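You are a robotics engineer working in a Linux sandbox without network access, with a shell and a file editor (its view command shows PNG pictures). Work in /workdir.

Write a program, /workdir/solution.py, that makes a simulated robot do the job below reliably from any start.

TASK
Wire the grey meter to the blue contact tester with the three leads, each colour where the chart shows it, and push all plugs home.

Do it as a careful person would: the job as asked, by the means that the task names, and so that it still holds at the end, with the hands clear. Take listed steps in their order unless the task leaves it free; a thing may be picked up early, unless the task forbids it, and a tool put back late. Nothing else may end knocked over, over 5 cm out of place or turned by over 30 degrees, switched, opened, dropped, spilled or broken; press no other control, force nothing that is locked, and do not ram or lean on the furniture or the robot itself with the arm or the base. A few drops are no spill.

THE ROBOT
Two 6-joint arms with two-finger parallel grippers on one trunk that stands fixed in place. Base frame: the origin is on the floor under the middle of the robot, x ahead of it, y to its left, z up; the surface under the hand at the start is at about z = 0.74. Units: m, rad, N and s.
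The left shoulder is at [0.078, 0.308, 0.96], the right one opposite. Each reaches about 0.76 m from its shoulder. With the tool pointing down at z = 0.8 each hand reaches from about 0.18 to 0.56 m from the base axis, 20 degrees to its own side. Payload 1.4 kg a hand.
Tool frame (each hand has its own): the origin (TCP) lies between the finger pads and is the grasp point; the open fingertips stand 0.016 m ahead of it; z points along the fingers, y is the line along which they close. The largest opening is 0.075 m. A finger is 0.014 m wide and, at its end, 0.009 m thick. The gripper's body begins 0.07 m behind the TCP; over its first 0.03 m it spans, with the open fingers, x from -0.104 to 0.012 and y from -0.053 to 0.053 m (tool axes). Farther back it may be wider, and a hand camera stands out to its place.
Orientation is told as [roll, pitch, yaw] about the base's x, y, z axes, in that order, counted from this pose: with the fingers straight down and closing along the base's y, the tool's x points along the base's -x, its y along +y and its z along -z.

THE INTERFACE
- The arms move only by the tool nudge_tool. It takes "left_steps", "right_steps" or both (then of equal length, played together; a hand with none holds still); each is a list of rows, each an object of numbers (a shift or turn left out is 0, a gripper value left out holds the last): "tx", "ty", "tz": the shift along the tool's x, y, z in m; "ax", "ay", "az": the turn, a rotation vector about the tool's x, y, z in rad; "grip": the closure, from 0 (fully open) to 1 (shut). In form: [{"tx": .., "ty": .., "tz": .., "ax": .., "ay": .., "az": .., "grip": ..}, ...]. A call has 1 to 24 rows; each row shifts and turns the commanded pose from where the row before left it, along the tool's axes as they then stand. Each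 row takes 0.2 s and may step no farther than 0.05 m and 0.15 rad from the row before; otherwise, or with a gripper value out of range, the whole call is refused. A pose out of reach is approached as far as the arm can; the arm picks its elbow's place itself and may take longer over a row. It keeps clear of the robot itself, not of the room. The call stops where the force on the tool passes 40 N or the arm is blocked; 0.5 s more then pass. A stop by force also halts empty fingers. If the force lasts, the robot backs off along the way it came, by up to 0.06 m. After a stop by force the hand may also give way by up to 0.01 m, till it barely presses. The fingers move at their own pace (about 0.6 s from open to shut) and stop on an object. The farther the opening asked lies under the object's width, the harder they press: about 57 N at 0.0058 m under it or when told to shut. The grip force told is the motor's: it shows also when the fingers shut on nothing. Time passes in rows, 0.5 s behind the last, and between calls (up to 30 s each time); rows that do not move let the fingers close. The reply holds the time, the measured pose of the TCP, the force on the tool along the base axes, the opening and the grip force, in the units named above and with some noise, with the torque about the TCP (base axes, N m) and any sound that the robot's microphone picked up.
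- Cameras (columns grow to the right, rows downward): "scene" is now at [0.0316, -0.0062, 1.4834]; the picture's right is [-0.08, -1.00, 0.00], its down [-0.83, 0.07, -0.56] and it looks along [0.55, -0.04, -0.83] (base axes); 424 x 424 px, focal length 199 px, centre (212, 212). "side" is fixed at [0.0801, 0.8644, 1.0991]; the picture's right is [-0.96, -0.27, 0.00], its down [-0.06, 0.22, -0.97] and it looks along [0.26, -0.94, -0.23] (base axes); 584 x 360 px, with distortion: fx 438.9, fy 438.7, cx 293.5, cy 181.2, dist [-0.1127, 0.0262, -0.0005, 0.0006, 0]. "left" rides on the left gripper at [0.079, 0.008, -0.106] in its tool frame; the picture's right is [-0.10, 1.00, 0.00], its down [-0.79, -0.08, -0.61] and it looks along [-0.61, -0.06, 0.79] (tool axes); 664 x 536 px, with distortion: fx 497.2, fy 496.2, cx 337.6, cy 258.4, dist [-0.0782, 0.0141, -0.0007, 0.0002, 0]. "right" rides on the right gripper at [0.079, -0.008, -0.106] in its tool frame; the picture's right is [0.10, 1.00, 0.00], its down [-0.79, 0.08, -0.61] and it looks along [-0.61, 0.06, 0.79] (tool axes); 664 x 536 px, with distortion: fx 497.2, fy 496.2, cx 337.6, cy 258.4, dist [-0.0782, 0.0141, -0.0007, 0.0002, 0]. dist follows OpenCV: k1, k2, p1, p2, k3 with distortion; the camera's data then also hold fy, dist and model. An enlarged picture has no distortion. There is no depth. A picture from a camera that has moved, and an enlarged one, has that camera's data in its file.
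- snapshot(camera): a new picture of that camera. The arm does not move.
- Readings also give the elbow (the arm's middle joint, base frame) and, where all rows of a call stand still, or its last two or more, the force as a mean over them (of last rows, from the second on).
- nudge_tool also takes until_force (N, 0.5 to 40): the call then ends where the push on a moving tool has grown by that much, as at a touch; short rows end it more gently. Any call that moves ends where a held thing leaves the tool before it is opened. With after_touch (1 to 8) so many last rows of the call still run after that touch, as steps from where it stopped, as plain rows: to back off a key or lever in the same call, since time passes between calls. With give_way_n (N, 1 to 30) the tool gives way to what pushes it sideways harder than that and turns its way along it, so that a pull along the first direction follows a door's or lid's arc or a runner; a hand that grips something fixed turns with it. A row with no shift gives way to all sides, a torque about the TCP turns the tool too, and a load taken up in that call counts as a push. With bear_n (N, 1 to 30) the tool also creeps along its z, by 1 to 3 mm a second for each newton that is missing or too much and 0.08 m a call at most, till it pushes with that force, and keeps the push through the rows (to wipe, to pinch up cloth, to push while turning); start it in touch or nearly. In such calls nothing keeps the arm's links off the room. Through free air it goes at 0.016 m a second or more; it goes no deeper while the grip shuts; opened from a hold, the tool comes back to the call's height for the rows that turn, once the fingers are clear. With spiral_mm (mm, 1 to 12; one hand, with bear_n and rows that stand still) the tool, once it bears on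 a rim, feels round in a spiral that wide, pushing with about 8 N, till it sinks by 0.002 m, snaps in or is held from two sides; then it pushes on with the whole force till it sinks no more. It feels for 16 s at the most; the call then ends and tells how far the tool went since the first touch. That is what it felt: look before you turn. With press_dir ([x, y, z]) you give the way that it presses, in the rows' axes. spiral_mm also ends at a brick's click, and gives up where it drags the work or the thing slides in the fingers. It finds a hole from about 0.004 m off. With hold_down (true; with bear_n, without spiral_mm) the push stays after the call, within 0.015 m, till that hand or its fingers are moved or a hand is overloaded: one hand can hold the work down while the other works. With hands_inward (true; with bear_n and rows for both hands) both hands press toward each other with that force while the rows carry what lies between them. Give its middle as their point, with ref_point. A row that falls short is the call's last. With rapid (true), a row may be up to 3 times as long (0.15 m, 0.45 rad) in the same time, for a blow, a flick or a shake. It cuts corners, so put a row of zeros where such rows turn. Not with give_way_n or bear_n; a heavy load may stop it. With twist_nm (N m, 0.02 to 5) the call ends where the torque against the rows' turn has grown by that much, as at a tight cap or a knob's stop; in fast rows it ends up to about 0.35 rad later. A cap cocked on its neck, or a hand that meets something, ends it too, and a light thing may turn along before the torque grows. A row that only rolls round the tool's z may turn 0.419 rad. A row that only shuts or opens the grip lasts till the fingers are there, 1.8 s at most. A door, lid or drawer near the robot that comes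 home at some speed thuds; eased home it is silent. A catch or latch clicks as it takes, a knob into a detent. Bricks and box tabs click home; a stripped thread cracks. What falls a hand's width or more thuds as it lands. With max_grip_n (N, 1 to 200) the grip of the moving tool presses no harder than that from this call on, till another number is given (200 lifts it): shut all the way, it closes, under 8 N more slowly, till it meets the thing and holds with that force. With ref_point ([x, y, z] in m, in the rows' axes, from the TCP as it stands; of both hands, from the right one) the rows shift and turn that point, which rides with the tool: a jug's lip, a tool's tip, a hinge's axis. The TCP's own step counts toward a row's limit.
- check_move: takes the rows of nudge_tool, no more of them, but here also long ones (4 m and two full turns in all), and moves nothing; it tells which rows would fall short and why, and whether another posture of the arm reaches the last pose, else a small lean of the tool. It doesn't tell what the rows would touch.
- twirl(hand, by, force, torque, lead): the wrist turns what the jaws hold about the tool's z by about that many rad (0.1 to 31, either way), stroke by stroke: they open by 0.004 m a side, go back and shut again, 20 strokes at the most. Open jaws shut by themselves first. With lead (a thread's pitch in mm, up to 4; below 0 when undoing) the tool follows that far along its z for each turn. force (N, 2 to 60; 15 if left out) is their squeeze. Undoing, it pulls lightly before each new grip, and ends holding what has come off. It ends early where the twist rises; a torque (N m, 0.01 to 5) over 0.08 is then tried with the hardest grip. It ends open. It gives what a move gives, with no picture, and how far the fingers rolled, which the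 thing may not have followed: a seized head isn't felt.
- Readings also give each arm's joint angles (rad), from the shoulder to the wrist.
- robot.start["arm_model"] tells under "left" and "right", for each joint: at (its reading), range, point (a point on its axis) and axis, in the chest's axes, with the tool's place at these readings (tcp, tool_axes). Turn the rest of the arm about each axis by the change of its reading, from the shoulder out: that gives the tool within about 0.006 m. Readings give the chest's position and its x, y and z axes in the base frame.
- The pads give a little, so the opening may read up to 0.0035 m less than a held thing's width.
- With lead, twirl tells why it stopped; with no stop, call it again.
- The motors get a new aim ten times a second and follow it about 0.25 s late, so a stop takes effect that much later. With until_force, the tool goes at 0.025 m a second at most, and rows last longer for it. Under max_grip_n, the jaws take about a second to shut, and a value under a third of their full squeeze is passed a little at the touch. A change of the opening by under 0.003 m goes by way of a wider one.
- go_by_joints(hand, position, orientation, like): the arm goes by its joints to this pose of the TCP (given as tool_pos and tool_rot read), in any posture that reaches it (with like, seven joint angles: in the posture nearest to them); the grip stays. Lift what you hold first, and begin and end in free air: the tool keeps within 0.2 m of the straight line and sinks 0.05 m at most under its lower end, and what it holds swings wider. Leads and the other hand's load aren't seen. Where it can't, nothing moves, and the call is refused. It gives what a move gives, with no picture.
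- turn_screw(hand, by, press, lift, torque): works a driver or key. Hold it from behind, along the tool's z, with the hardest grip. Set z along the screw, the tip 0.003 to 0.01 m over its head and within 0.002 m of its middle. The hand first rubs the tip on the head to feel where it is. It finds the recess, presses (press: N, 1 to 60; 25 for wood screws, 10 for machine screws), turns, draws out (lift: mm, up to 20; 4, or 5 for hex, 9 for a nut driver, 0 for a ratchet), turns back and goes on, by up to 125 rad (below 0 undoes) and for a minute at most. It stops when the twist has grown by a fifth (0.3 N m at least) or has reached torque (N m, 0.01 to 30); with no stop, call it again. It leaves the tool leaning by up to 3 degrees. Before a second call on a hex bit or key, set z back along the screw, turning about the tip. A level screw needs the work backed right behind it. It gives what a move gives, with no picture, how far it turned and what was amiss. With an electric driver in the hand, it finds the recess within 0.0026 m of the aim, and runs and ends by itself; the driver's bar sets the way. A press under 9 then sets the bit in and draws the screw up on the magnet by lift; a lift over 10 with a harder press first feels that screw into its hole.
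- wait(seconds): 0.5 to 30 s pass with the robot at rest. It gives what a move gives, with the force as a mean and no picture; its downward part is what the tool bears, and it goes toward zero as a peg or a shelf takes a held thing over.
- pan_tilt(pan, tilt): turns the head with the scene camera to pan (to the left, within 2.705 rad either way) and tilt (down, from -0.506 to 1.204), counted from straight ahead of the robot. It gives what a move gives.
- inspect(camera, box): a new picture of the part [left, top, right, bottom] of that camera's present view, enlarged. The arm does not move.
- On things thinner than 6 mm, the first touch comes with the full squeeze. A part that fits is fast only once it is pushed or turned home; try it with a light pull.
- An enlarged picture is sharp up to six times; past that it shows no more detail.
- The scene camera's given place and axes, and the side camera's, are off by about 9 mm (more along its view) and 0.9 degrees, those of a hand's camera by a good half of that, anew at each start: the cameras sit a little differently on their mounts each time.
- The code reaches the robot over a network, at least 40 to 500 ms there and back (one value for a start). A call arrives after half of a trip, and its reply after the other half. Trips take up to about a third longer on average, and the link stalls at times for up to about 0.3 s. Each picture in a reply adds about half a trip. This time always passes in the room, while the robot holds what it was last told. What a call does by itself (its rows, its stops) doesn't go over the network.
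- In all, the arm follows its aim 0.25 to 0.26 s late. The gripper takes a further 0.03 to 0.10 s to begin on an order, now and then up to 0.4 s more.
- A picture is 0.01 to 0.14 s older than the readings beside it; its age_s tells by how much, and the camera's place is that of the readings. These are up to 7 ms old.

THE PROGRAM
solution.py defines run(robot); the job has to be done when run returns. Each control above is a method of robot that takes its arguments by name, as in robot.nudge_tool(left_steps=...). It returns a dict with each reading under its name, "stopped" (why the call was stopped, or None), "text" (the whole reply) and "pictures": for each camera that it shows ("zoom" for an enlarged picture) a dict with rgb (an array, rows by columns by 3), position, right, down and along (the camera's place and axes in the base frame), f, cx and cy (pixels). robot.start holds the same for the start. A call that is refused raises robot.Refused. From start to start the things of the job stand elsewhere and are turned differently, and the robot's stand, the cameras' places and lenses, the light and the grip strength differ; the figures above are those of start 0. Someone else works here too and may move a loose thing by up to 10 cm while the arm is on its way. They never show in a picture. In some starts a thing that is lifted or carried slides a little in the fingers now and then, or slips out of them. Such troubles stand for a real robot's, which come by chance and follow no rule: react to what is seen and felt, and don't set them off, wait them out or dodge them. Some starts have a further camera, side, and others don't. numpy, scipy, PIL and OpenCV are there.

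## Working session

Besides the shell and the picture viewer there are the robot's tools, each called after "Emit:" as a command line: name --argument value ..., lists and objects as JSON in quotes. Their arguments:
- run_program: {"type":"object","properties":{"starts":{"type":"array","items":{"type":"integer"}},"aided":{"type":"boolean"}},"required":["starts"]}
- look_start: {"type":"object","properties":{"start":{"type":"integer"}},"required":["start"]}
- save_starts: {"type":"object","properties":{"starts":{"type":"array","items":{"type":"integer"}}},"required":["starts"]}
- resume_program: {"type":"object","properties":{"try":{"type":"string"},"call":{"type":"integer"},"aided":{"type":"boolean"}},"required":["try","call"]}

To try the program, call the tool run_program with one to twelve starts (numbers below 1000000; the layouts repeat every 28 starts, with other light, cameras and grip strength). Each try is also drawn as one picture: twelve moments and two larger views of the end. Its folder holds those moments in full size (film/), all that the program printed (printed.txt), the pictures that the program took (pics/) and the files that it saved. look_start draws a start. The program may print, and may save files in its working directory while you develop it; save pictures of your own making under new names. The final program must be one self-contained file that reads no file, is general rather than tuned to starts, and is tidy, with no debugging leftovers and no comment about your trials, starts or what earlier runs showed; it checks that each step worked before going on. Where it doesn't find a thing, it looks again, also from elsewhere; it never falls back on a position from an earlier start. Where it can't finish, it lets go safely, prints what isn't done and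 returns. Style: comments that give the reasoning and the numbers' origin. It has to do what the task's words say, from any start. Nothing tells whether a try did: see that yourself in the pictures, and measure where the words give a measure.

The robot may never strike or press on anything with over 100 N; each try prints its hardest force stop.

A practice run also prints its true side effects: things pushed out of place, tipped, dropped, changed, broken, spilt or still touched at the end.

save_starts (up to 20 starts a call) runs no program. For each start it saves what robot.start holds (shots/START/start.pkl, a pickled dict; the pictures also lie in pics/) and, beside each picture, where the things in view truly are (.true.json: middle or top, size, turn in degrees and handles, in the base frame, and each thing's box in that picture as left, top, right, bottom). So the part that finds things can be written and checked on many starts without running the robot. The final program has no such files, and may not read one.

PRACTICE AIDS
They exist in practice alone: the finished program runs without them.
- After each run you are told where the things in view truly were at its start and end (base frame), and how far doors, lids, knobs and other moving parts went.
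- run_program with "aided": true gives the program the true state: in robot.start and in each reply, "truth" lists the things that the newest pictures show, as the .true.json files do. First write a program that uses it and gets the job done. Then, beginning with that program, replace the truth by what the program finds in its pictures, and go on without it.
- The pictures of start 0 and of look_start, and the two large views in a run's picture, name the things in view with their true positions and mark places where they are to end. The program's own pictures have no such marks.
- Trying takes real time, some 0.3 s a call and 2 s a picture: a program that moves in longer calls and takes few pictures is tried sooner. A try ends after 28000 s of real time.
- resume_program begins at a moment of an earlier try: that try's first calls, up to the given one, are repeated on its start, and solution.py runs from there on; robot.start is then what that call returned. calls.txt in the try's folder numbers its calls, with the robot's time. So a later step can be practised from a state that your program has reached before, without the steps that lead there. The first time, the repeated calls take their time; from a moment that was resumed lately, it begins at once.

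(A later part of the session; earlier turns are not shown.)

```bash
cd /workdir && sed -n 262,292p src/60_job.py; cat src/10_geometry.py src/20_view.py src/30_boxes.py
```

```text
        def leftward(frame):
            return (inverse(self.room.middle) @ frame)[1, 3]
        options = []
        for colour, plugs in self.loose.items():
            jobs = sorted((job for job in self.open_jobs() if job.colour == colour),
                          key=lambda job: leftward(self.room.socket(job)))
            if len(plugs) == 1 and leftward(plugs[0]) > 0:
                jobs = jobs[-1:]
            for job, plug in zip(jobs, sorted(plugs, key=leftward)):
                failed = sum(distance(plug, place) < 30 * MM for _, place, _ in self.failures)
                plan = self.plan(job, plug, self.able())
                if plan is not None:
                    options.append((0.3 * plan.cost + 12 * self.litter_beside(plug, -25) + 2 * abs(leftward(plug))
                                    + 3 * failed, job, plug, plan))
        return min(options, key=cost_of)[1:] if options else None

    def best_place(self, job, places):
        """Of these (cost, plug's frame, poses that the hand must take for it, hand), the last pose for the
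        place from which the plug is best taken up again. None if the hand reaches none."""
        best = (np.inf, None)
        for cost, spot, poses, hand in sorted(places, key=cost_of):
            if cost < best[0] and self.room.gaps(apply(spot, PLUG)).min() > 20 * MM:
                cost += self.room.strain(hand, poses, OPENING)
                if cost < best[0]:
                    plan = self.plan(job, spot, self.able(), ("plug",))
                    best = min(best, (cost + (8 if plan is None else plan.cost), poses[-1]), key=cost_of)
        return best[1]

    # ------------------------------------------------------------ picking and laying down

    def look_down(self, hand, point, heading):
import collections
import itertools

import cv2
import numpy as np
from numpy.lib.stride_tricks import sliding_window_view
from scipy.ndimage import gaussian_filter1d, map_coordinates
from scipy.optimize import least_squares
from scipy.spatial import ConvexHull
from scipy.spatial.transform import Rotation

MM = 0.001
DEG = np.pi / 180
UP = np.array([0.0, 0.0, 1.0])
TABLE = 0.74                          # height of the work surface, from the robot's description

COLOURS = ("red", "yellow", "black")

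# The boxes' make, measured in pictures. A box's frame lies in the middle of its row of sockets:
# x into the box, y to the left, z up.
SOCKET_Y = np.array([67.5, 22.5, -22.5, -67.5]) * MM      # left to right, as on the chart
SOCKET_Z = TABLE + 45 * MM
RING = 8.6 * MM                       # radius of the dark disc round each hole
BOX_HALF_WIDTH, BOX_DEPTH = 100 * MM, 130 * MM
BOX_TOP = {"meter": 72 * MM, "tester": 35 * MM}           # above the sockets
PLATE = ((-0.08, 0.164), (-0.433, 0.433), (0.805, 0.856))  # the robot's own stand, base frame

# The plugs' make. A plug's frame lies on its axis at the front of its body, x along the pin.
FLAT = 6.7 * MM                       # half the width of the eight-sided body
BODY, BEVEL, TAIL, PIN = 29 * MM, 1.9 * MM, 10.1 * MM, 14.2 * MM
BEVEL_FLAT, TAIL_RADII, CABLE = 5.55 * MM, (4.35 * MM, 2.95 * MM), 2.1 * MM


# ---------------------------------------------------------------- poses (4 x 4 matrices)

def turn(vector):
    return cv2.Rodrigues(np.asarray(vector, float))[0]


def turn_of(matrix):
    return Rotation.from_matrix(matrix).as_rotvec()


def pose(rotation=np.eye(3), place=(0, 0, 0)):
    result = np.eye(4)
    result[:3, :3], result[:3, 3] = rotation, place
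    return result


def shift(x=0.0, y=0.0, z=0.0):
    return pose(place=(x, y, z))


def twist(six):
    """The pose of a rotation vector followed by a shift."""
    return pose(turn(six[:3]), six[3:6])


def inverse(frame):
    return pose(frame[:3, :3].T, -frame[:3, :3].T @ frame[:3, 3])


def apply(frame, points):
    return np.asarray(points, float) @ frame[:3, :3].T + frame[:3, 3]


def level(place, heading):
    return pose(turn(UP * heading), place)


def heading_of(frame):
    return np.arctan2(frame[1, 0], frame[0, 0])


def distance(a, b):
    return np.linalg.norm(a[:3, 3] - b[:3, 3])


def cuboid(*spans):
    """The corners of a box from its three (low, high) spans."""
    return np.array(list(itertools.product(*spans)), float)


def unit(vectors):
    return vectors / (np.linalg.norm(vectors, axis=-1, keepdims=True) + 1e-12)


def leaning(lean):
    """The tool's axes with the fingers pointing down and, by lean, toward +x."""
    return turn([0, -lean, 0]) @ np.diag([-1.0, 1.0, -1.0])


# ---------------------------------------------------------------- pictures

class View:
    """A picture with its lens and the best known pose of its camera."""

    def __init__(self, picture, frame=None):
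        self.rgb = picture["rgb"].astype(np.float32)
        self.size = np.array(self.rgb.shape[1::-1])
        self.focal = np.array([picture["f"], picture.get("fy", picture["f"])])
        self.centre = np.array([picture["cx"], picture["cy"]]) - 0.5      # pixel middles are whole
        self.dist = np.array(picture.get("dist", np.zeros(5)), float)
        axes = np.array([picture["right"], picture["down"], picture["along"]]).T
        told = pose(Rotation.from_matrix(axes).as_matrix(), picture["position"])
        self.frame = told if frame is None else frame

    def pixels(self, points):
        local = apply(inverse(self.frame), points)
        depth = np.maximum(local[..., 2], 1e-3)
        x, y = local[..., 0] / depth, local[..., 1] / depth
        k1, k2, p1, p2, _ = self.dist
        r2 = np.minimum(x * x + y * y, 2.0)       # the lens model does not hold far outside
        radial = 1 + k1 * r2 + k2 * r2 * r2
        bent = np.stack([x * radial + 2 * p1 * x * y + p2 * (r2 + 2 * x * x),
                         y * radial + 2 * p2 * x * y + p1 * (r2 + 2 * y * y)], -1)
        return bent * self.focal + self.centre

    def rays(self, pixels):
        """Directions through the pixels, scaled to a depth of 1."""
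        flat = (np.asarray(pixels, float) - self.centre) / self.focal
        flat = cv2.undistortPoints(flat.reshape(-1, 1, 2), np.eye(3), self.dist).reshape(flat.shape)
        return np.concatenate([flat, np.ones_like(flat[..., :1])], -1) @ self.frame[:3, :3].T

    def on_plane(self, pixels, point, normal):
        rays, eye = self.rays(pixels), self.frame[:3, 3]
        return eye + rays * ((point - eye) @ normal / (rays @ normal))[..., None]

    def inside(self, pixels, border=0):
        return np.all((pixels >= border) & (pixels <= self.size - 1 - border), -1)

    def flatten(self, points, image=None):
        """The picture resampled on a grid of points, and which of these it shows."""
        pixels = self.pixels(points).astype(np.float32)
        flat = cv2.remap(self.rgb if image is None else image, pixels[..., 0], pixels[..., 1],
                         cv2.INTER_LINEAR, borderMode=cv2.BORDER_REPLICATE)
        return flat, self.inside(pixels)

    def box_round(self, points):
        """The box [left, top, right, bottom] to enlarge so that it shows these points."""
        pixels = self.pixels(points).reshape(-1, 2)
        share = np.clip((np.ptp(pixels, axis=0) / self.size).max(), 1 / 6, 1)     # sharp up to 6x
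        span = self.size * share
        corner = np.clip((pixels.min(0) + pixels.max(0) - span) / 2, 0, self.size - span)
        return [int(round(value)) for value in (*corner, *(corner + span))]


def sample(image, pixels):
    where = [pixels[..., 1], pixels[..., 0]]
    if image.ndim == 2:
        return map_coordinates(image, where, order=1, mode="nearest")
    return np.stack([sample(image[..., i], pixels) for i in range(image.shape[2])], -1)


def grid(frame, axis_a, values_a, axis_b, values_b):
    """Points of a plane of the frame: rows run along axis_a, columns along axis_b."""
    local = np.zeros((len(values_a), len(values_b), 3))
    local[..., axis_a], local[..., axis_b] = np.meshgrid(values_a, values_b, indexing="ij")
    return apply(frame, local)


def mean_under(image, mask):
    return cv2.filter2D(image, -1, (mask / mask.sum()).astype(np.float32),
                        borderType=cv2.BORDER_REPLICATE)


def peaks(score, least, spacing, most):
    """(row, column, value) of the highest points of a score picture, best first."""
    score, found = score.astype(np.float32), []
    while len(found) < most and score.max() > least:
        row, column = np.unravel_index(score.argmax(), score.shape)
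        found.append((row, column, float(score[row, column])))
        cv2.circle(score, (int(column), int(row)), int(spacing), float(least) - 1, -1)
    return found


def summit(profiles):
    """Where each profile (last axis) is highest, to a fraction of a step, and how high."""
    top = np.clip(profiles.argmax(-1), 1, profiles.shape[-1] - 2)[..., None]
    a, b, c = (np.take_along_axis(profiles, top + i, -1)[..., 0] for i in (-1, 0, 1))
    return top[..., 0] + np.clip(0.5 * (a - c) / np.minimum(a - 2 * b + c, -1e-9), -1, 1), b


def colour_match(rgb, neutral, colour):
    """0 to 1: how much each pixel has a lead's colour. Ratios to a neutral surface in the same
    picture take out light and colour cast. The ramps lie between the leads' own values (log ratios
    of 1.1 and more) and those of shadows, brass and the robot's dark grey."""
    red, green, blue = np.moveaxis(np.log((rgb + 8) / (neutral + 8)), -1, 0)
    value, low, high = {"red": (red - np.maximum(green, blue), 0.25, 0.65),
                        "yellow": (np.minimum(red, green) - blue, 0.35, 0.85),
                        "black": (-np.maximum(np.maximum(red, green), blue), 0.45, 0.95)}[colour]
    return np.clip((value - low) / (high - low), 0, 1).astype(np.float32)


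# ---------------------------------------------------------------- seeing the boxes

def socket_rows(view, middle, reach):
    """(score, frame) of every row of four dark discs at the sockets' height, best first."""
    span = np.arange(-reach, reach, MM)
    points = grid(shift(middle[0], middle[1], SOCKET_Z), 0, span, 1, span)
    flat, shown = view.flatten(points)
    light = np.log(flat.max(2) + 10)
    # On this level plane an upright disc is drawn out along the line of sight by 1 / slope.
    sight = np.r_[middle[:2], SOCKET_Z] - view.frame[:3, 3]
    slope, along = -sight[2] / np.linalg.norm(sight[:2]), unit(sight[:2])
    x, y = np.mgrid[-30:31, -30:31]
    a, b = (x * along[0] + y * along[1]) * slope, y * along[0] - x * along[1]
    radius, sector = np.hypot(a, b), np.floor(np.arctan2(a, b) / (np.pi / 3)) % 6
    # A disc (8.6 mm) is darker than the face in every direction, which a letter or a lead is not.
    around = np.min([mean_under(light, (radius > 10.5) & (radius < 13) & (sector == i))
                     for i in range(6)], axis=0)
    within = np.max([mean_under(light, (radius > 3) & (radius < 7) & (sector // 2 == i))
                     for i in range(3)], axis=0)
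    found = peaks((around - within) * shown, 0.2, 15, 40)
    spots = np.array([points[row, column] for row, column, _ in found]).reshape(-1, 3)
    rows = []
    for i, j in itertools.combinations(range(len(spots)), 2):
        # The pitch is 45 mm; a hand camera that is not yet levelled misjudges it by up to a fifth.
        if 108 * MM < np.linalg.norm(spots[i] - spots[j]) < 165 * MM:
            gaps = np.linalg.norm(np.linspace(spots[i], spots[j], 4)[:, None] - spots, axis=2)
            if gaps.min(1).max() < 4 * MM:
                four = gaps.argmin(1)
                centre, inward = spots[four].mean(0), unit(np.cross(spots[i] - spots[j], UP))
                if inward @ (centre - view.frame[:3, 3]) < 0:
                    inward, four = -inward, four[::-1]
                frame = level(centre, np.arctan2(inward[1], inward[0]))
                rows.append((min(found[k][2] for k in four), frame, view.pixels(spots[four])))
    return sorted(rows, key=lambda row: -row[0])


def face_name(view, frame):
    """Which box a face belongs to, by the colour between its sockets."""
    between = apply(frame, [[0, y, z] for y in (-45 * MM, 0, 45 * MM) for z in (-8 * MM, 0)])
    red, _, blue = np.median(sample(view.rgb, view.pixels(between)), axis=0)
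    return "tester" if blue > 1.8 * red else "meter"      # about 3 for the blue, 1.1 for the grey


def fit_frame(view, frame, model, pixels, scale, slack):
    """The frame that puts the model's points on these pixels. Points off by much more than scale
    count little; slack (rad, m) is how far the given frame is trusted."""
    def misses(six):
        off = (view.pixels(apply(frame @ twist(six), model)) - pixels) / scale
        soft = off / (1 + (off ** 2).sum(1, keepdims=True)) ** 0.4
        return np.r_[soft.ravel(), six / np.repeat(slack, 3)]
    return frame @ twist(least_squares(misses, np.zeros(6), x_scale=np.repeat(slack, 3)).x)


def fit_rings(view, frame, pixels):
    """A face's full pose from the outlines of its four discs, or None if they do not fit."""
    centres = np.c_[np.zeros(4), SOCKET_Y, np.zeros(4)]
    frame = fit_frame(view, frame, centres, pixels, 3.0, (0.1, 0.05))
    angles = np.linspace(0, 2 * np.pi, 48, endpoint=False)
    spokes = np.c_[0 * angles, np.cos(angles), np.sin(angles)]
    for reach in (2.5 * MM, 1.5 * MM, 1.2 * MM):
        radii = RING + np.linspace(-reach, reach, 41)
        lines = centres[:, None, None] + spokes[None, :, None] * radii[None, None, :, None]
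        # Blue is the channel in which both faces are lighter than the discs.
        profiles = sample(view.rgb[..., 2], view.pixels(apply(frame, lines)))
        edge, _ = summit(gaussian_filter1d(profiles, 3, order=1))
        rim = centres[:, None] + spokes * np.interp(edge, np.arange(41), radii)[..., None]
        seen = view.pixels(apply(frame, rim))

        def misses(x):                # blur moves the outline alike all round: x[6] takes that up
            face = frame @ twist(x)
            local = apply(inverse(face), view.on_plane(seen, face[:3, 3], face[:3, 0]))
            return (np.linalg.norm(local - centres[:, None], axis=2) - RING - x[6]).ravel() / (0.1 * MM)
        fit = least_squares(misses, np.zeros(7), loss="cauchy", x_scale=[0.01] * 3 + [MM] * 4)
        frame = frame @ twist(fit.x)
    return frame if np.abs(fit.fun).reshape(4, -1).mean(1).max() < 2.5 else None


class Face:
    """A box's front as first seen, cut into patches. Once plugs and fingers hide the discs, the
    lettering still tells where the face is."""

    STEP = MM / 3
    HALF = 18                         # a patch is 12 mm wide: about one letter

    def __init__(self, view, frame):
        self.heights = np.arange(32 * MM, -42 * MM, -self.STEP)
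        self.widths = np.arange(95 * MM, -95 * MM, -self.STEP)
        flat, shown = view.flatten(grid(frame, 2, self.heights, 1, self.widths))
        self.image = cv2.GaussianBlur(flat.mean(2), (0, 0), 1.0)
        size = 2 * self.HALF + 1
        whole = cv2.erode(shown.astype(np.uint8), np.ones((size, size)), borderValue=0)
        detail = cv2.cornerMinEigenVal(self.image, size - 10) * whole
        self.spots = [spot[:2] for spot in peaks(detail, 0.12 * detail.max(), 16, 90)]

    def matches(self, view, frame, reach):
        """The patches that show again within reach of where the frame puts them."""
        pad, half = int(reach / self.STEP), self.HALF
        heights = self.heights[0] - self.STEP * np.arange(-pad, len(self.heights) + pad)
        widths = self.widths[0] - self.STEP * np.arange(-pad, len(self.widths) + pad)
        flat, shown = view.flatten(grid(frame, 2, heights, 1, widths))
        image = cv2.GaussianBlur(flat.mean(2), (0, 0), 1.0)
        model, seen = [], []
        for row, column in self.spots:
            patch = self.image[row - half:row + half + 1, column - half:column + half + 1]
            window = image[row - half:row + half + 2 * pad + 1, column - half:column + half + 2 * pad + 1]
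            score = cv2.matchTemplate(window, patch, cv2.TM_CCOEFF_NORMED)
            i, j = np.unravel_index(score.argmax(), score.shape)
            whole = shown[row + i - half:row + i + half + 1, column + j - half:column + j + half + 1].all()
            if score[i, j] > 0.8 and whole and 0 < min(i, j) and max(i, j) < 2 * pad:
                model.append([0, self.widths[column], self.heights[row]])
                seen.append([0, self.widths[column] - self.STEP * (summit(score[i])[0] - pad),
                             self.heights[row] - self.STEP * (summit(score[:, j])[0] - pad)])
        return np.reshape(model, (-1, 3)), np.reshape(seen, (-1, 3))

    def track(self, view, frame, reach):
        """The face's pose, if it lies within reach of this frame; else None."""
        pixel = np.linalg.norm(frame[:3, 3] - view.frame[:3, 3]) / view.focal[0]
        for reach, scale in ((reach, 1.5 * MM), (3 * MM, 0.4 * MM), (1.5 * MM, 0.15 * MM)):
            model, seen = self.matches(view, frame, reach)
            if len(model) < 8:
                return None
            pixels = view.pixels(apply(frame, seen))
            # Discs and letters repeat, so start from the shift that most patches agree on.
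            moves = seen - model
            agree = np.linalg.norm(moves[:, None] - moves, axis=2) < 4 * MM
            frame = frame @ shift(*np.median(moves[agree[agree.sum(1).argmax()]], axis=0))
            frame = fit_frame(view, frame, model, pixels, scale / pixel, (3 * DEG, 20 * MM))
        good = np.linalg.norm(view.pixels(apply(frame, model)) - pixels, axis=1) * pixel < 0.35 * MM
        # A pose needs points that are spread both ways over the face.
        if good.sum() < 8 or np.any(np.ptp(model[good, 1:], axis=0) < (40 * MM, 15 * MM)):
            return None
        return frame

    def search(self, view, frame):
        """The face's rough pose after its box was shifted by up to 0.12 m and turned by up to 25 degrees
        from this frame; None if the picture does not show it."""
        def details(image):           # light and shade over more than a letter's width do not count
            return np.clip(image - cv2.GaussianBlur(image, (0, 0), 4), -25, 25)
        pattern = details(cv2.resize(self.image, None, fx=1 / 6, fy=1 / 6, interpolation=cv2.INTER_AREA))
        heights = self.heights[3] - 2 * MM * np.arange(-25, pattern.shape[0] + 25)
        widths = self.widths[3] - 2 * MM * np.arange(-65, pattern.shape[1] + 65)
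        pixels = 2 * MM * view.focal[0] / distance(frame, view.frame)
        grey, best = cv2.GaussianBlur(view.rgb.mean(2), (0, 0), 0.4 * pixels), (0.35, None)
        for depth, heading in itertools.product(np.arange(-120, 121, 20) * MM, np.arange(-24, 25, 6) * DEG):
            plane = frame @ level([depth, 0, 0], heading)
            flat = details(view.flatten(grid(plane, 2, heights, 1, widths), grey)[0])
            _, score, _, (column, row) = cv2.minMaxLoc(cv2.matchTemplate(flat, pattern, cv2.TM_CCOEFF_NORMED))
            if score > best[0]:
                best = score, plane @ shift(0, (65 - column) * 2 * MM, (25 - row) * 2 * MM)
        return best[1]
```

```bash
cd /workdir && cat src/40_plugs.py src/45_survey.py
```

```text
# ---------------------------------------------------------------- seeing the plugs

def solid(rings, sides):
    """Corners and edges of a convex prism with these (x, half width) rings. The edges are cut into pieces
    of at most 3 mm, each given by its two ends and the outward normals of its two faces."""
    angles = (np.arange(sides) + 0.5) * 2 * np.pi / sides
    circle = np.c_[0 * angles, np.cos(angles), np.sin(angles)] / np.cos(np.pi / sides)
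    corners = np.array([circle * half + [x, 0, 0] for x, half in rings])
    after = np.roll(corners, -1, axis=1)
    normals = unit(np.cross(corners[1:] - corners[:-1], after[:-1] - corners[:-1]))
    ends = np.tile([[[1.0, 0, 0]]], (1, sides, 1))
    faces = np.concatenate([ends, normals, -ends])
    round_edges = np.stack([corners, after, faces[:-1], faces[1:]], 2)
    long_edges = np.stack([corners[:-1], corners[1:], normals, np.roll(normals, 1, axis=1)], 2)
    pieces = []
    for start, end, *sides in np.concatenate([round_edges, long_edges]).reshape(-1, 4, 3):
        cuts = np.linspace(start, end, int(np.linalg.norm(end - start) / (3 * MM)) + 2)
        pieces += [[a, b, *sides] for a, b in zip(cuts[:-1], cuts[1:])]
    return corners.reshape(-1, 3), np.array(pieces)


REAR = -BODY - BEVEL
BODY_CORNERS, BODY_EDGES = solid([(0, FLAT), (-BODY, FLAT), (REAR, BEVEL_FLAT)], 8)
TAIL_CORNERS, TAIL_EDGES = solid([(REAR, TAIL_RADII[0]), (REAR - TAIL, TAIL_RADII[1])], 16)
LEAD_CORNERS, _ = solid([(REAR - TAIL, CABLE), (REAR - TAIL - 10 * MM, CABLE)], 8)
EDGES = np.concatenate([BODY_EDGES, TAIL_EDGES])
OF_BODY = np.arange(len(EDGES)) < len(BODY_EDGES)


def hull_mask(shape, *point_sets):
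    mask = np.zeros(shape, np.uint8)
    for points in point_sets:
        cv2.fillConvexPoly(mask, cv2.convexHull(np.round(points * 8).astype(np.int32)), 1, shift=3)
    return mask


class Ground:
    """A picture thrown onto the level of the lying plugs' axes, at 1 px per mm, rows along x."""

    def __init__(self, view, middle, reach, room):
        span = np.arange(-reach, reach, MM)
        self.eye = view.frame[:3, 3]
        self.points = grid(shift(middle[0], middle[1], TABLE + FLAT), 0, span, 1, span)
        flat, self.shown = view.flatten(self.points)
        self.shown &= room.on_table(self.points) & ((self.points - self.eye) @ view.frame[:3, 2] > 0)
        for corners in room.screens():
            if corners[:, 2].max() < self.eye[2] or np.all((corners - self.eye) @ view.frame[:3, 2] > 0):
                self.shown &= hull_mask(self.shown.shape, self.cells(corners)[:, ::-1]) == 0
        # Most of what lies round a plug is table.
        self.table = np.median(flat[self.shown], axis=0) if self.shown.any() else np.full(3, 128.0)
        self.match = {colour: colour_match(flat, self.table, colour) * self.shown for colour in COLOURS}

    def cells(self, points):
        """(row, column) at which the camera shows these points."""
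        height = self.eye[2] - self.points[0, 0, 2]
        drop = np.maximum(self.eye[2] - points[..., 2:], height / 20)
        return (self.eye + (points - self.eye) * height / drop - self.points[0, 0])[..., :2] / MM

    def plugs(self, colour, headings=np.arange(0, 360, 10) * DEG):
        """(score, frame) of what looks like a plug of this colour, best first."""
        match, found = np.pad(self.match[colour], 75), []
        # 9 mm fit into a plug's body and not into a lead.
        wide = cv2.blur(self.match[colour], (9, 9)) - cv2.blur(self.match[colour], (41, 41))
        for row, column, _ in peaks(wide, 0.4, 22, 8):
            scores = [self.likeness(match[row:row + 151, column:column + 151], self.points[row, column], heading)
                      for heading in headings]
            step, i, j = np.unravel_index(np.argmax(scores), np.shape(scores))
            frame = level(self.points[row, column] + [(i - 15) * MM, (j - 15) * MM, 0], headings[step])
            found.append((np.max(scores), frame @ shift(BODY / 2)))
        found.sort(key=lambda plug: -plug[0])
        return [(score, frame) for i, (score, frame) in enumerate(found)
                if score > 0.5 and all(distance(frame, other) > 12 * MM for _, other in found[:i])]

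    def likeness(self, window, place, heading):
        """How well a plug with this heading fits at each cell within 15 mm of the place. A plug is
        coloured over its body and tail and not beside or ahead of them, which tells it from a lead or
        a patch of that colour, and tells its front from its rear."""
        frame, shifted = level(place, heading) @ shift(BODY / 2), sliding_window_view(window, (31, 31))

        def drawn(*solids):
            parts = [self.cells(apply(frame, part)) - self.cells(place) + 60 for part in solids]
            return hull_mask((121, 121), *[part[:, ::-1] for part in parts])

        def mean(mask):
            return shifted[rows[::3], columns[::3]].sum(0) / max(len(rows[::3]), 1)
        body, whole = drawn(BODY_CORNERS), drawn(BODY_CORNERS, TAIL_CORNERS, LEAD_CORNERS)
        away = cv2.distanceTransform(1 - whole, cv2.DIST_L2, 3)
        border = (away > 1.5) & (away < 5.5) & (cv2.distanceTransform(1 - body, cv2.DIST_L2, 3) < 8)
        ahead = drawn(BODY_CORNERS + [14 * MM, 0, 0]) & (away > 3)
        tail = drawn(TAIL_CORNERS, LEAD_CORNERS) & (1 - body)
        fill = mean(cv2.erode(body, np.ones((3, 3))))
        return np.minimum(fill, 0.75 * fill + 0.3 * mean(tail)) - mean(border) - 0.4 * mean(ahead)

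    def lead_at(self, colour, frames):
        """Of these frames, the one behind which 15 mm of lead of this colour lie; None if there is none."""
        line = np.arange(-15, 1)[:, None] * [MM, 0, 0]
        cells = self.cells(np.array([apply(frame, line) for frame in frames]))
        scores = sample(cv2.blur(self.match[colour], (3, 3)), cells[..., ::-1]).mean(1)
        return frames[scores.argmax()] if scores.max() > 0.25 else None

    def lead(self, colour, plug):
        """Frames 10 mm apart along the first 0.2 m of a plug's lead, x toward the plug."""
        frames = [plug @ shift(REAR - TAIL, 0, CABLE - FLAT)]
        while len(frames) < 20:
            frame = self.lead_at(colour, [frames[-1] @ level([0, side * MM, 0], bend * DEG)
                                          for bend in range(-40, 41, 10) for side in (0, -2, 2)])
            if frame is None:
                break
            frames.append(frame @ shift(-10 * MM))
        return frames[1:]

    def litter(self, frame, lengths, widths):
        """The share of a patch of table, with these spans (mm) in the frame, that leads and plugs cover."""
        cells = self.cells(grid(frame, 0, np.arange(*lengths) * MM, 1, np.arange(*widths) * MM))
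        return sum(sample(match, cells[..., ::-1]).mean() for match in self.match.values())


def plug_marks(view, frame):
    """The pieces of edge that the camera sees of a plug at this pose: their ends in the plug's frame,
    their normals and lengths in the picture, and which of them lie on the plug's outline."""
    eye = apply(inverse(frame), view.frame[:3, 3])
    facing = (np.einsum("eij,ej->ei", EDGES[:, 2:], eye - EDGES[:, 0]) > 0).sum(1)
    ends = view.pixels(apply(frame, EDGES[:, :2]))
    middles, normals = ends.mean(1), unit(ends[:, 1] - ends[:, 0]) @ [[0, 1], [-1, 0]]
    body, tail, lead = (view.pixels(apply(frame, part)) for part in (BODY_CORNERS, TAIL_CORNERS, LEAD_CORNERS))
    centres = np.where(OF_BODY[:, None], body.mean(0), tail.mean(0))
    normals *= np.sign(((middles - centres) * normals).sum(1, keepdims=True))

    def within(part):
        sides = ConvexHull(part).equations
        return (middles @ sides[:, :2].T + sides[:, 2]).max(1) < 1
    from_behind = eye[0] < REAR
    hidden = within(lead) | np.where(OF_BODY, within(tail) & from_behind, within(body) & (not from_behind))
    outline = (facing == 1) & ~np.where(OF_BODY, within(tail), within(body))
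    # The tail is nearly round: along it only its outline shows.
    sharp = OF_BODY | (EDGES[:, 0, 0] == EDGES[:, 1, 0])
    keep = ((facing == 1) | ((facing == 2) & sharp)) & ~hidden & view.inside(middles, 6)
    return EDGES[keep, :2], normals[keep], np.linalg.norm(ends[:, 1] - ends[:, 0], axis=1)[keep], outline[keep]


def fit_plug(view, match, frame, slack, reaches):
    """Draw a plug's pose onto the edges in the picture: first its outline onto the colour's border,
    then all edges onto the steepest change nearby. slack (3 rad, 3 m, in the plug's axes) is how far
    the given pose is trusted. Returns the pose and the share of the outline that was found."""
    first, slack, six = frame, np.asarray(slack), np.zeros(6)
    pixel = distance(frame, view.frame) / view.focal[0]
    for reach in reaches:
        pieces, normals, _, outline = plug_marks(view, frame)
        spots = apply(frame, pieces[:, :1] + np.linspace(0.15, 0.85, 6)[:, None] * np.diff(pieces, axis=1))
        offsets = np.arange(-1.0, 1.01, 0.05) * max(reach / pixel, 2.0)
        lines = view.pixels(spots)[:, :, None] + normals[:, None, None] * offsets[:, None]
        blur = max(0.8 / (offsets[1] - offsets[0]), 1.0)
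        drop = -gaussian_filter1d(sample(match, lines).mean(1), 2 * blur, order=1) * 5 * blur
        change = np.linalg.norm(gaussian_filter1d(sample(view.rgb, lines).mean(1), blur, axis=1, order=1),
                                axis=2) * 2.5 * blur
        near = np.exp(-0.5 * (offsets / offsets[-1]) ** 2)
        if reach > 0.9 * MM:
            where, height = summit(drop * near)
            weight = np.clip(height / 0.5, 0, 1) * outline
        else:
            where, height = summit(change * near)
            weight = np.clip((height - 2) / 12, 0, 1) * np.where(outline, 1, 0.6)
        weight *= (where > 1) & (where < len(offsets) - 2)
        model = pieces.mean(1)
        target = view.pixels(apply(frame, model)) + normals * np.interp(where, np.arange(41), offsets)[:, None]
        scale = max(reach / 5 / pixel, 0.4)

        def gaps(six):
            return ((view.pixels(apply(first @ twist(six), model)) - target) * normals).sum(1)

        def misses(six):
            off = gaps(six) / scale
            return np.r_[weight * off / (1 + off ** 2) ** 0.4, six / slack]
        six = least_squares(misses, six, x_scale=[0.01] * 3 + [MM] * 3, xtol=1e-4, ftol=1e-4).x
        frame = first @ twist(six)
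    found = weight * np.exp(-0.5 * (gaps(six) / max(0.15 * MM / pixel, 0.6)) ** 2)
    return frame, found[outline].mean()


def held_plug(view, guess):
    """The pose of a plug between the pads, and how well it fits (0 to 1). The pads leave it free to slide
    and to pitch. Its facets mirror what lies behind it, so only the directions of edges are compared."""
    pixel = distance(guess, view.frame) / view.focal[0]
    slopes = np.gradient(cv2.GaussianBlur(np.log(view.rgb + 12), (0, 0), 1.2), axis=(0, 1))
    # Squaring makes dark-to-light and light-to-dark the same. 15 % change per mm counts as half an edge.
    edges = ((slopes[1] + 1j * slopes[0]) ** 2).sum(2)
    edges /= np.abs(edges) + 3 * (0.15 * pixel / MM) ** 2
    rear = guess @ shift(REAR)
    for blur, pitches, spans in ((0.15, np.arange(-27, 28, 1.5), ((9, 3), (0.8, 0.4), (7, 0.25))),
                                 (0.08, np.arange(-2, 2.1, 0.5), ((3, 1), (0.3, 0.1), (0.4, 0.1))),
                                 (0.06, np.arange(-0.4, 0.5, 0.2), ((1, 0.25), (0.1, 0.05), (0.1, 0.05)))):
        field = cv2.GaussianBlur(np.dstack([edges.real, edges.imag]), (0, 0), blur * MM / pixel).astype(np.float32)
        # Shifts along the line of sight only change the plug's size, those across it only its place.
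        sight = unit(rear[:3, 3] - view.frame[:3, 3])
        across = unit(np.cross(sight, rear[:3, 1]))
        moves = cuboid(*[np.arange(-span, span + step / 2, step) * MM for span, step in spans]) \
            @ [sight, np.cross(across, sight), across]
        best = (-np.inf, None, 0.0)
        for pitch in pitches * DEG:
            frame = rear @ pose(turn([0, pitch, 0])) @ shift(-REAR)
            pieces, normals, lengths, _ = plug_marks(view, frame)
            lengths = lengths * (np.abs(pieces[..., 1].mean(1)) < FLAT - 0.3 * MM)    # the pads cover the flats
            spots = view.pixels(apply(frame, pieces.mean(1)) + moves[:, None]).astype(np.float32)
            seen = cv2.remap(field, spots, None, cv2.INTER_LINEAR) @ [1, 1j]
            # Each length of edge counts for the pose if it shows, and a little against it if not.
            scores = ((seen * (normals @ [1, -1j]) ** 2).real - 0.2) @ lengths
            if scores.max() > best[0]:
                best = scores.max(), shift(*moves[scores.argmax()]) @ frame, scores.max() / lengths.sum() + 0.2
        rear = best[1] @ shift(REAR)
    return best[1:]


# ---------------------------------------------------------------- the head's camera

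def box_spans(name, margin=0.0):
    return ((-margin, BOX_DEPTH + margin), (-BOX_HALF_WIDTH - margin, BOX_HALF_WIDTH + margin),
            (TABLE - SOCKET_Z, BOX_TOP[name] + margin))


def box_corners(name, frame, margin=0.0):
    return apply(frame, cuboid(*box_spans(name, margin)))


def enlarged(robot, points):
    """The head's view, with the part that shows these points pieced together from enlarged pictures.
    Tiles of 125 px make a plug ten pixels wide."""
    view = View(robot.snapshot(camera="scene")["pictures"]["scene"])
    pixels = np.clip(view.pixels(points), 0, view.size)
    low, high = pixels.min(0), pixels.max(0)
    counts = np.maximum(np.ceil((high - low) / 125), 1).astype(int)
    size = max(int(((high - low) / counts).max()) + 4, 71)
    corners = [np.clip(np.linspace(a, b - size, n) if n > 1 else [(a + b - size) / 2], 0, limit - size)
               for a, b, n, limit in zip(low, high, counts, view.size)]
    view.rgb = cv2.resize(view.rgb, None, fx=4, fy=4)
    view.size, view.focal, view.centre = view.size * 4, view.focal * 4, view.centre * 4 + 1.5
    for left, top in itertools.product(*corners):
        box = [int(left), int(top), int(left) + size, int(top) + size]
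        tile = View(robot.inspect(camera="scene", box=box)["pictures"]["zoom"])
        scale = view.focal / tile.focal
        cv2.warpAffine(tile.rgb, np.c_[np.diag(scale), view.centre - scale * tile.centre],
                       tuple(map(int, view.size)), view.rgb, borderMode=cv2.BORDER_TRANSPARENT)
    return view


def blue_patches(rgb):
    """(middle, left, top, width, height) of the blue patches in a picture, largest first. The blue
    paint's log ratio of blue to red lies about 1 over that of white and grey things."""
    blueness = np.log((rgb[..., 2] + 8) / (rgb[..., 0] + 8))
    mask = (blueness > np.percentile(blueness, 70) + 0.4).astype(np.uint8)
    _, _, stats, middles = cv2.connectedComponentsWithStats(cv2.morphologyEx(mask, cv2.MORPH_CLOSE, np.ones((3, 3))))
    return [(middles[i], *stats[i, :4]) for i in np.argsort(-stats[1:, 4]) + 1 if stats[i, 4] > 80]


def boxes_in(view, near):
    """The frames of the boxes that stand within 0.4 m of this point, by name."""
    boxes = {}
    for _, frame, _ in socket_rows(view, near, 0.4):
        boxes.setdefault(face_name(view, frame), frame)
    return boxes


def wall_in(view, middle, table):
    """A frame on the table's right edge, where a tan wall rises: x along it, y away from it."""
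    def share(frame):
        """Along how much of this line there is table inside and a warmer colour outside."""
        flat, _ = view.flatten(grid(frame, 0, np.arange(-0.22, 0.16, 0.01), 1, np.arange(-0.68, -0.12, 0.002)))
        tint = np.log((flat + 8) / (table + 8))
        warm = tint[..., 0] - tint[..., 2]
        inside = (np.abs(warm) < 0.15) & (np.abs(tint[..., 1]) < 0.6)
        runs = [cv2.blur(part.astype(np.float32), (12, 1)) for part in (warm > 0.2, inside)]
        return (runs[0][:, :-12] * runs[1][:, 12:]).mean(0)
    frames = [middle @ level([0, 0, 0], heading) for heading in np.arange(-25, 25.5, 0.5) * DEG]
    shares = np.array([share(frame) for frame in frames])
    i, j = np.unravel_index(shares.argmax(), shares.shape)
    return frames[i] @ shift(y=-0.68 + (j + 5.5) * 0.002) if shares[i, j] > 0.25 else None


def chart_in(view, frame):
    """{colour: (meter's socket, tester's socket)} as the chart shows it, or None. The chart has a row of
    eight dots, the last four on a blue panel, in the order of the sockets; each wire ends in two of them.
    frame stands on the table under the chart and faces it."""
    flat, _ = view.flatten(grid(frame, 2, np.arange(0.60, 0.15, -MM), 1, np.arange(0.42, -0.42, -MM)))
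    panels = blue_patches(flat)
    if not panels:
        return None
    _, left, top, width, height = panels[0]
    # A dot's radius is a twentieth of the panel's width; the row lies in the panel's lowest quarter.
    y, x = np.mgrid[-20:21, -20:21]
    radius = np.hypot(x, y) / (0.052 * width)
    smooth = cv2.GaussianBlur(np.log(flat + 20), (0, 0), 0.8)
    edges = np.minimum(np.hypot(*np.gradient(smooth, axis=(0, 1))).max(2), 0.1)
    sector = np.floor(np.arctan2(y, x) / (np.pi / 2) + 0.5) % 4
    score = np.min([mean_under(edges, (np.abs(radius - 1) < 0.25) & (sector == i)) for i in range(4)], axis=0) \
        - mean_under(edges, radius < 0.4)
    score[:top + int(0.7 * height)], score[top + int(1.02 * height):] = 0, 0
    score[:, left + width:], score[:, :max(left - int(1.5 * width), 0)] = 0, 0
    dots = np.array(sorted(peaks(score, 0.015, 0.15 * width, 8), key=lambda dot: dot[1])).reshape(-1, 3)
    if len(dots) < 8 or np.sum(dots[:, 1] > left) != 4:
        return None
    steps = np.diff(dots[:, 1].reshape(2, 4))
    if np.any(np.ptp(steps, axis=1) > 0.25 * steps.mean(1)):
        return None
    inks = np.array([flat[int(row) - 2:int(row) + 3, int(column) - 2:int(column) + 3].mean((0, 1))
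                     for row, column, _ in dots])
    paper = inks[inks.min(1).argmax()]                        # an unused socket's dot is white
    names = np.array([next((colour for colour in COLOURS if colour_match(ink, paper, colour) > 0.6), "")
                      for ink in inks]).reshape(2, 4)
    if any(np.any((names == colour).sum(1) != 1) for colour in COLOURS):
        return None
    return {colour: tuple(map(int, (names == colour).argmax(1))) for colour in COLOURS}
```

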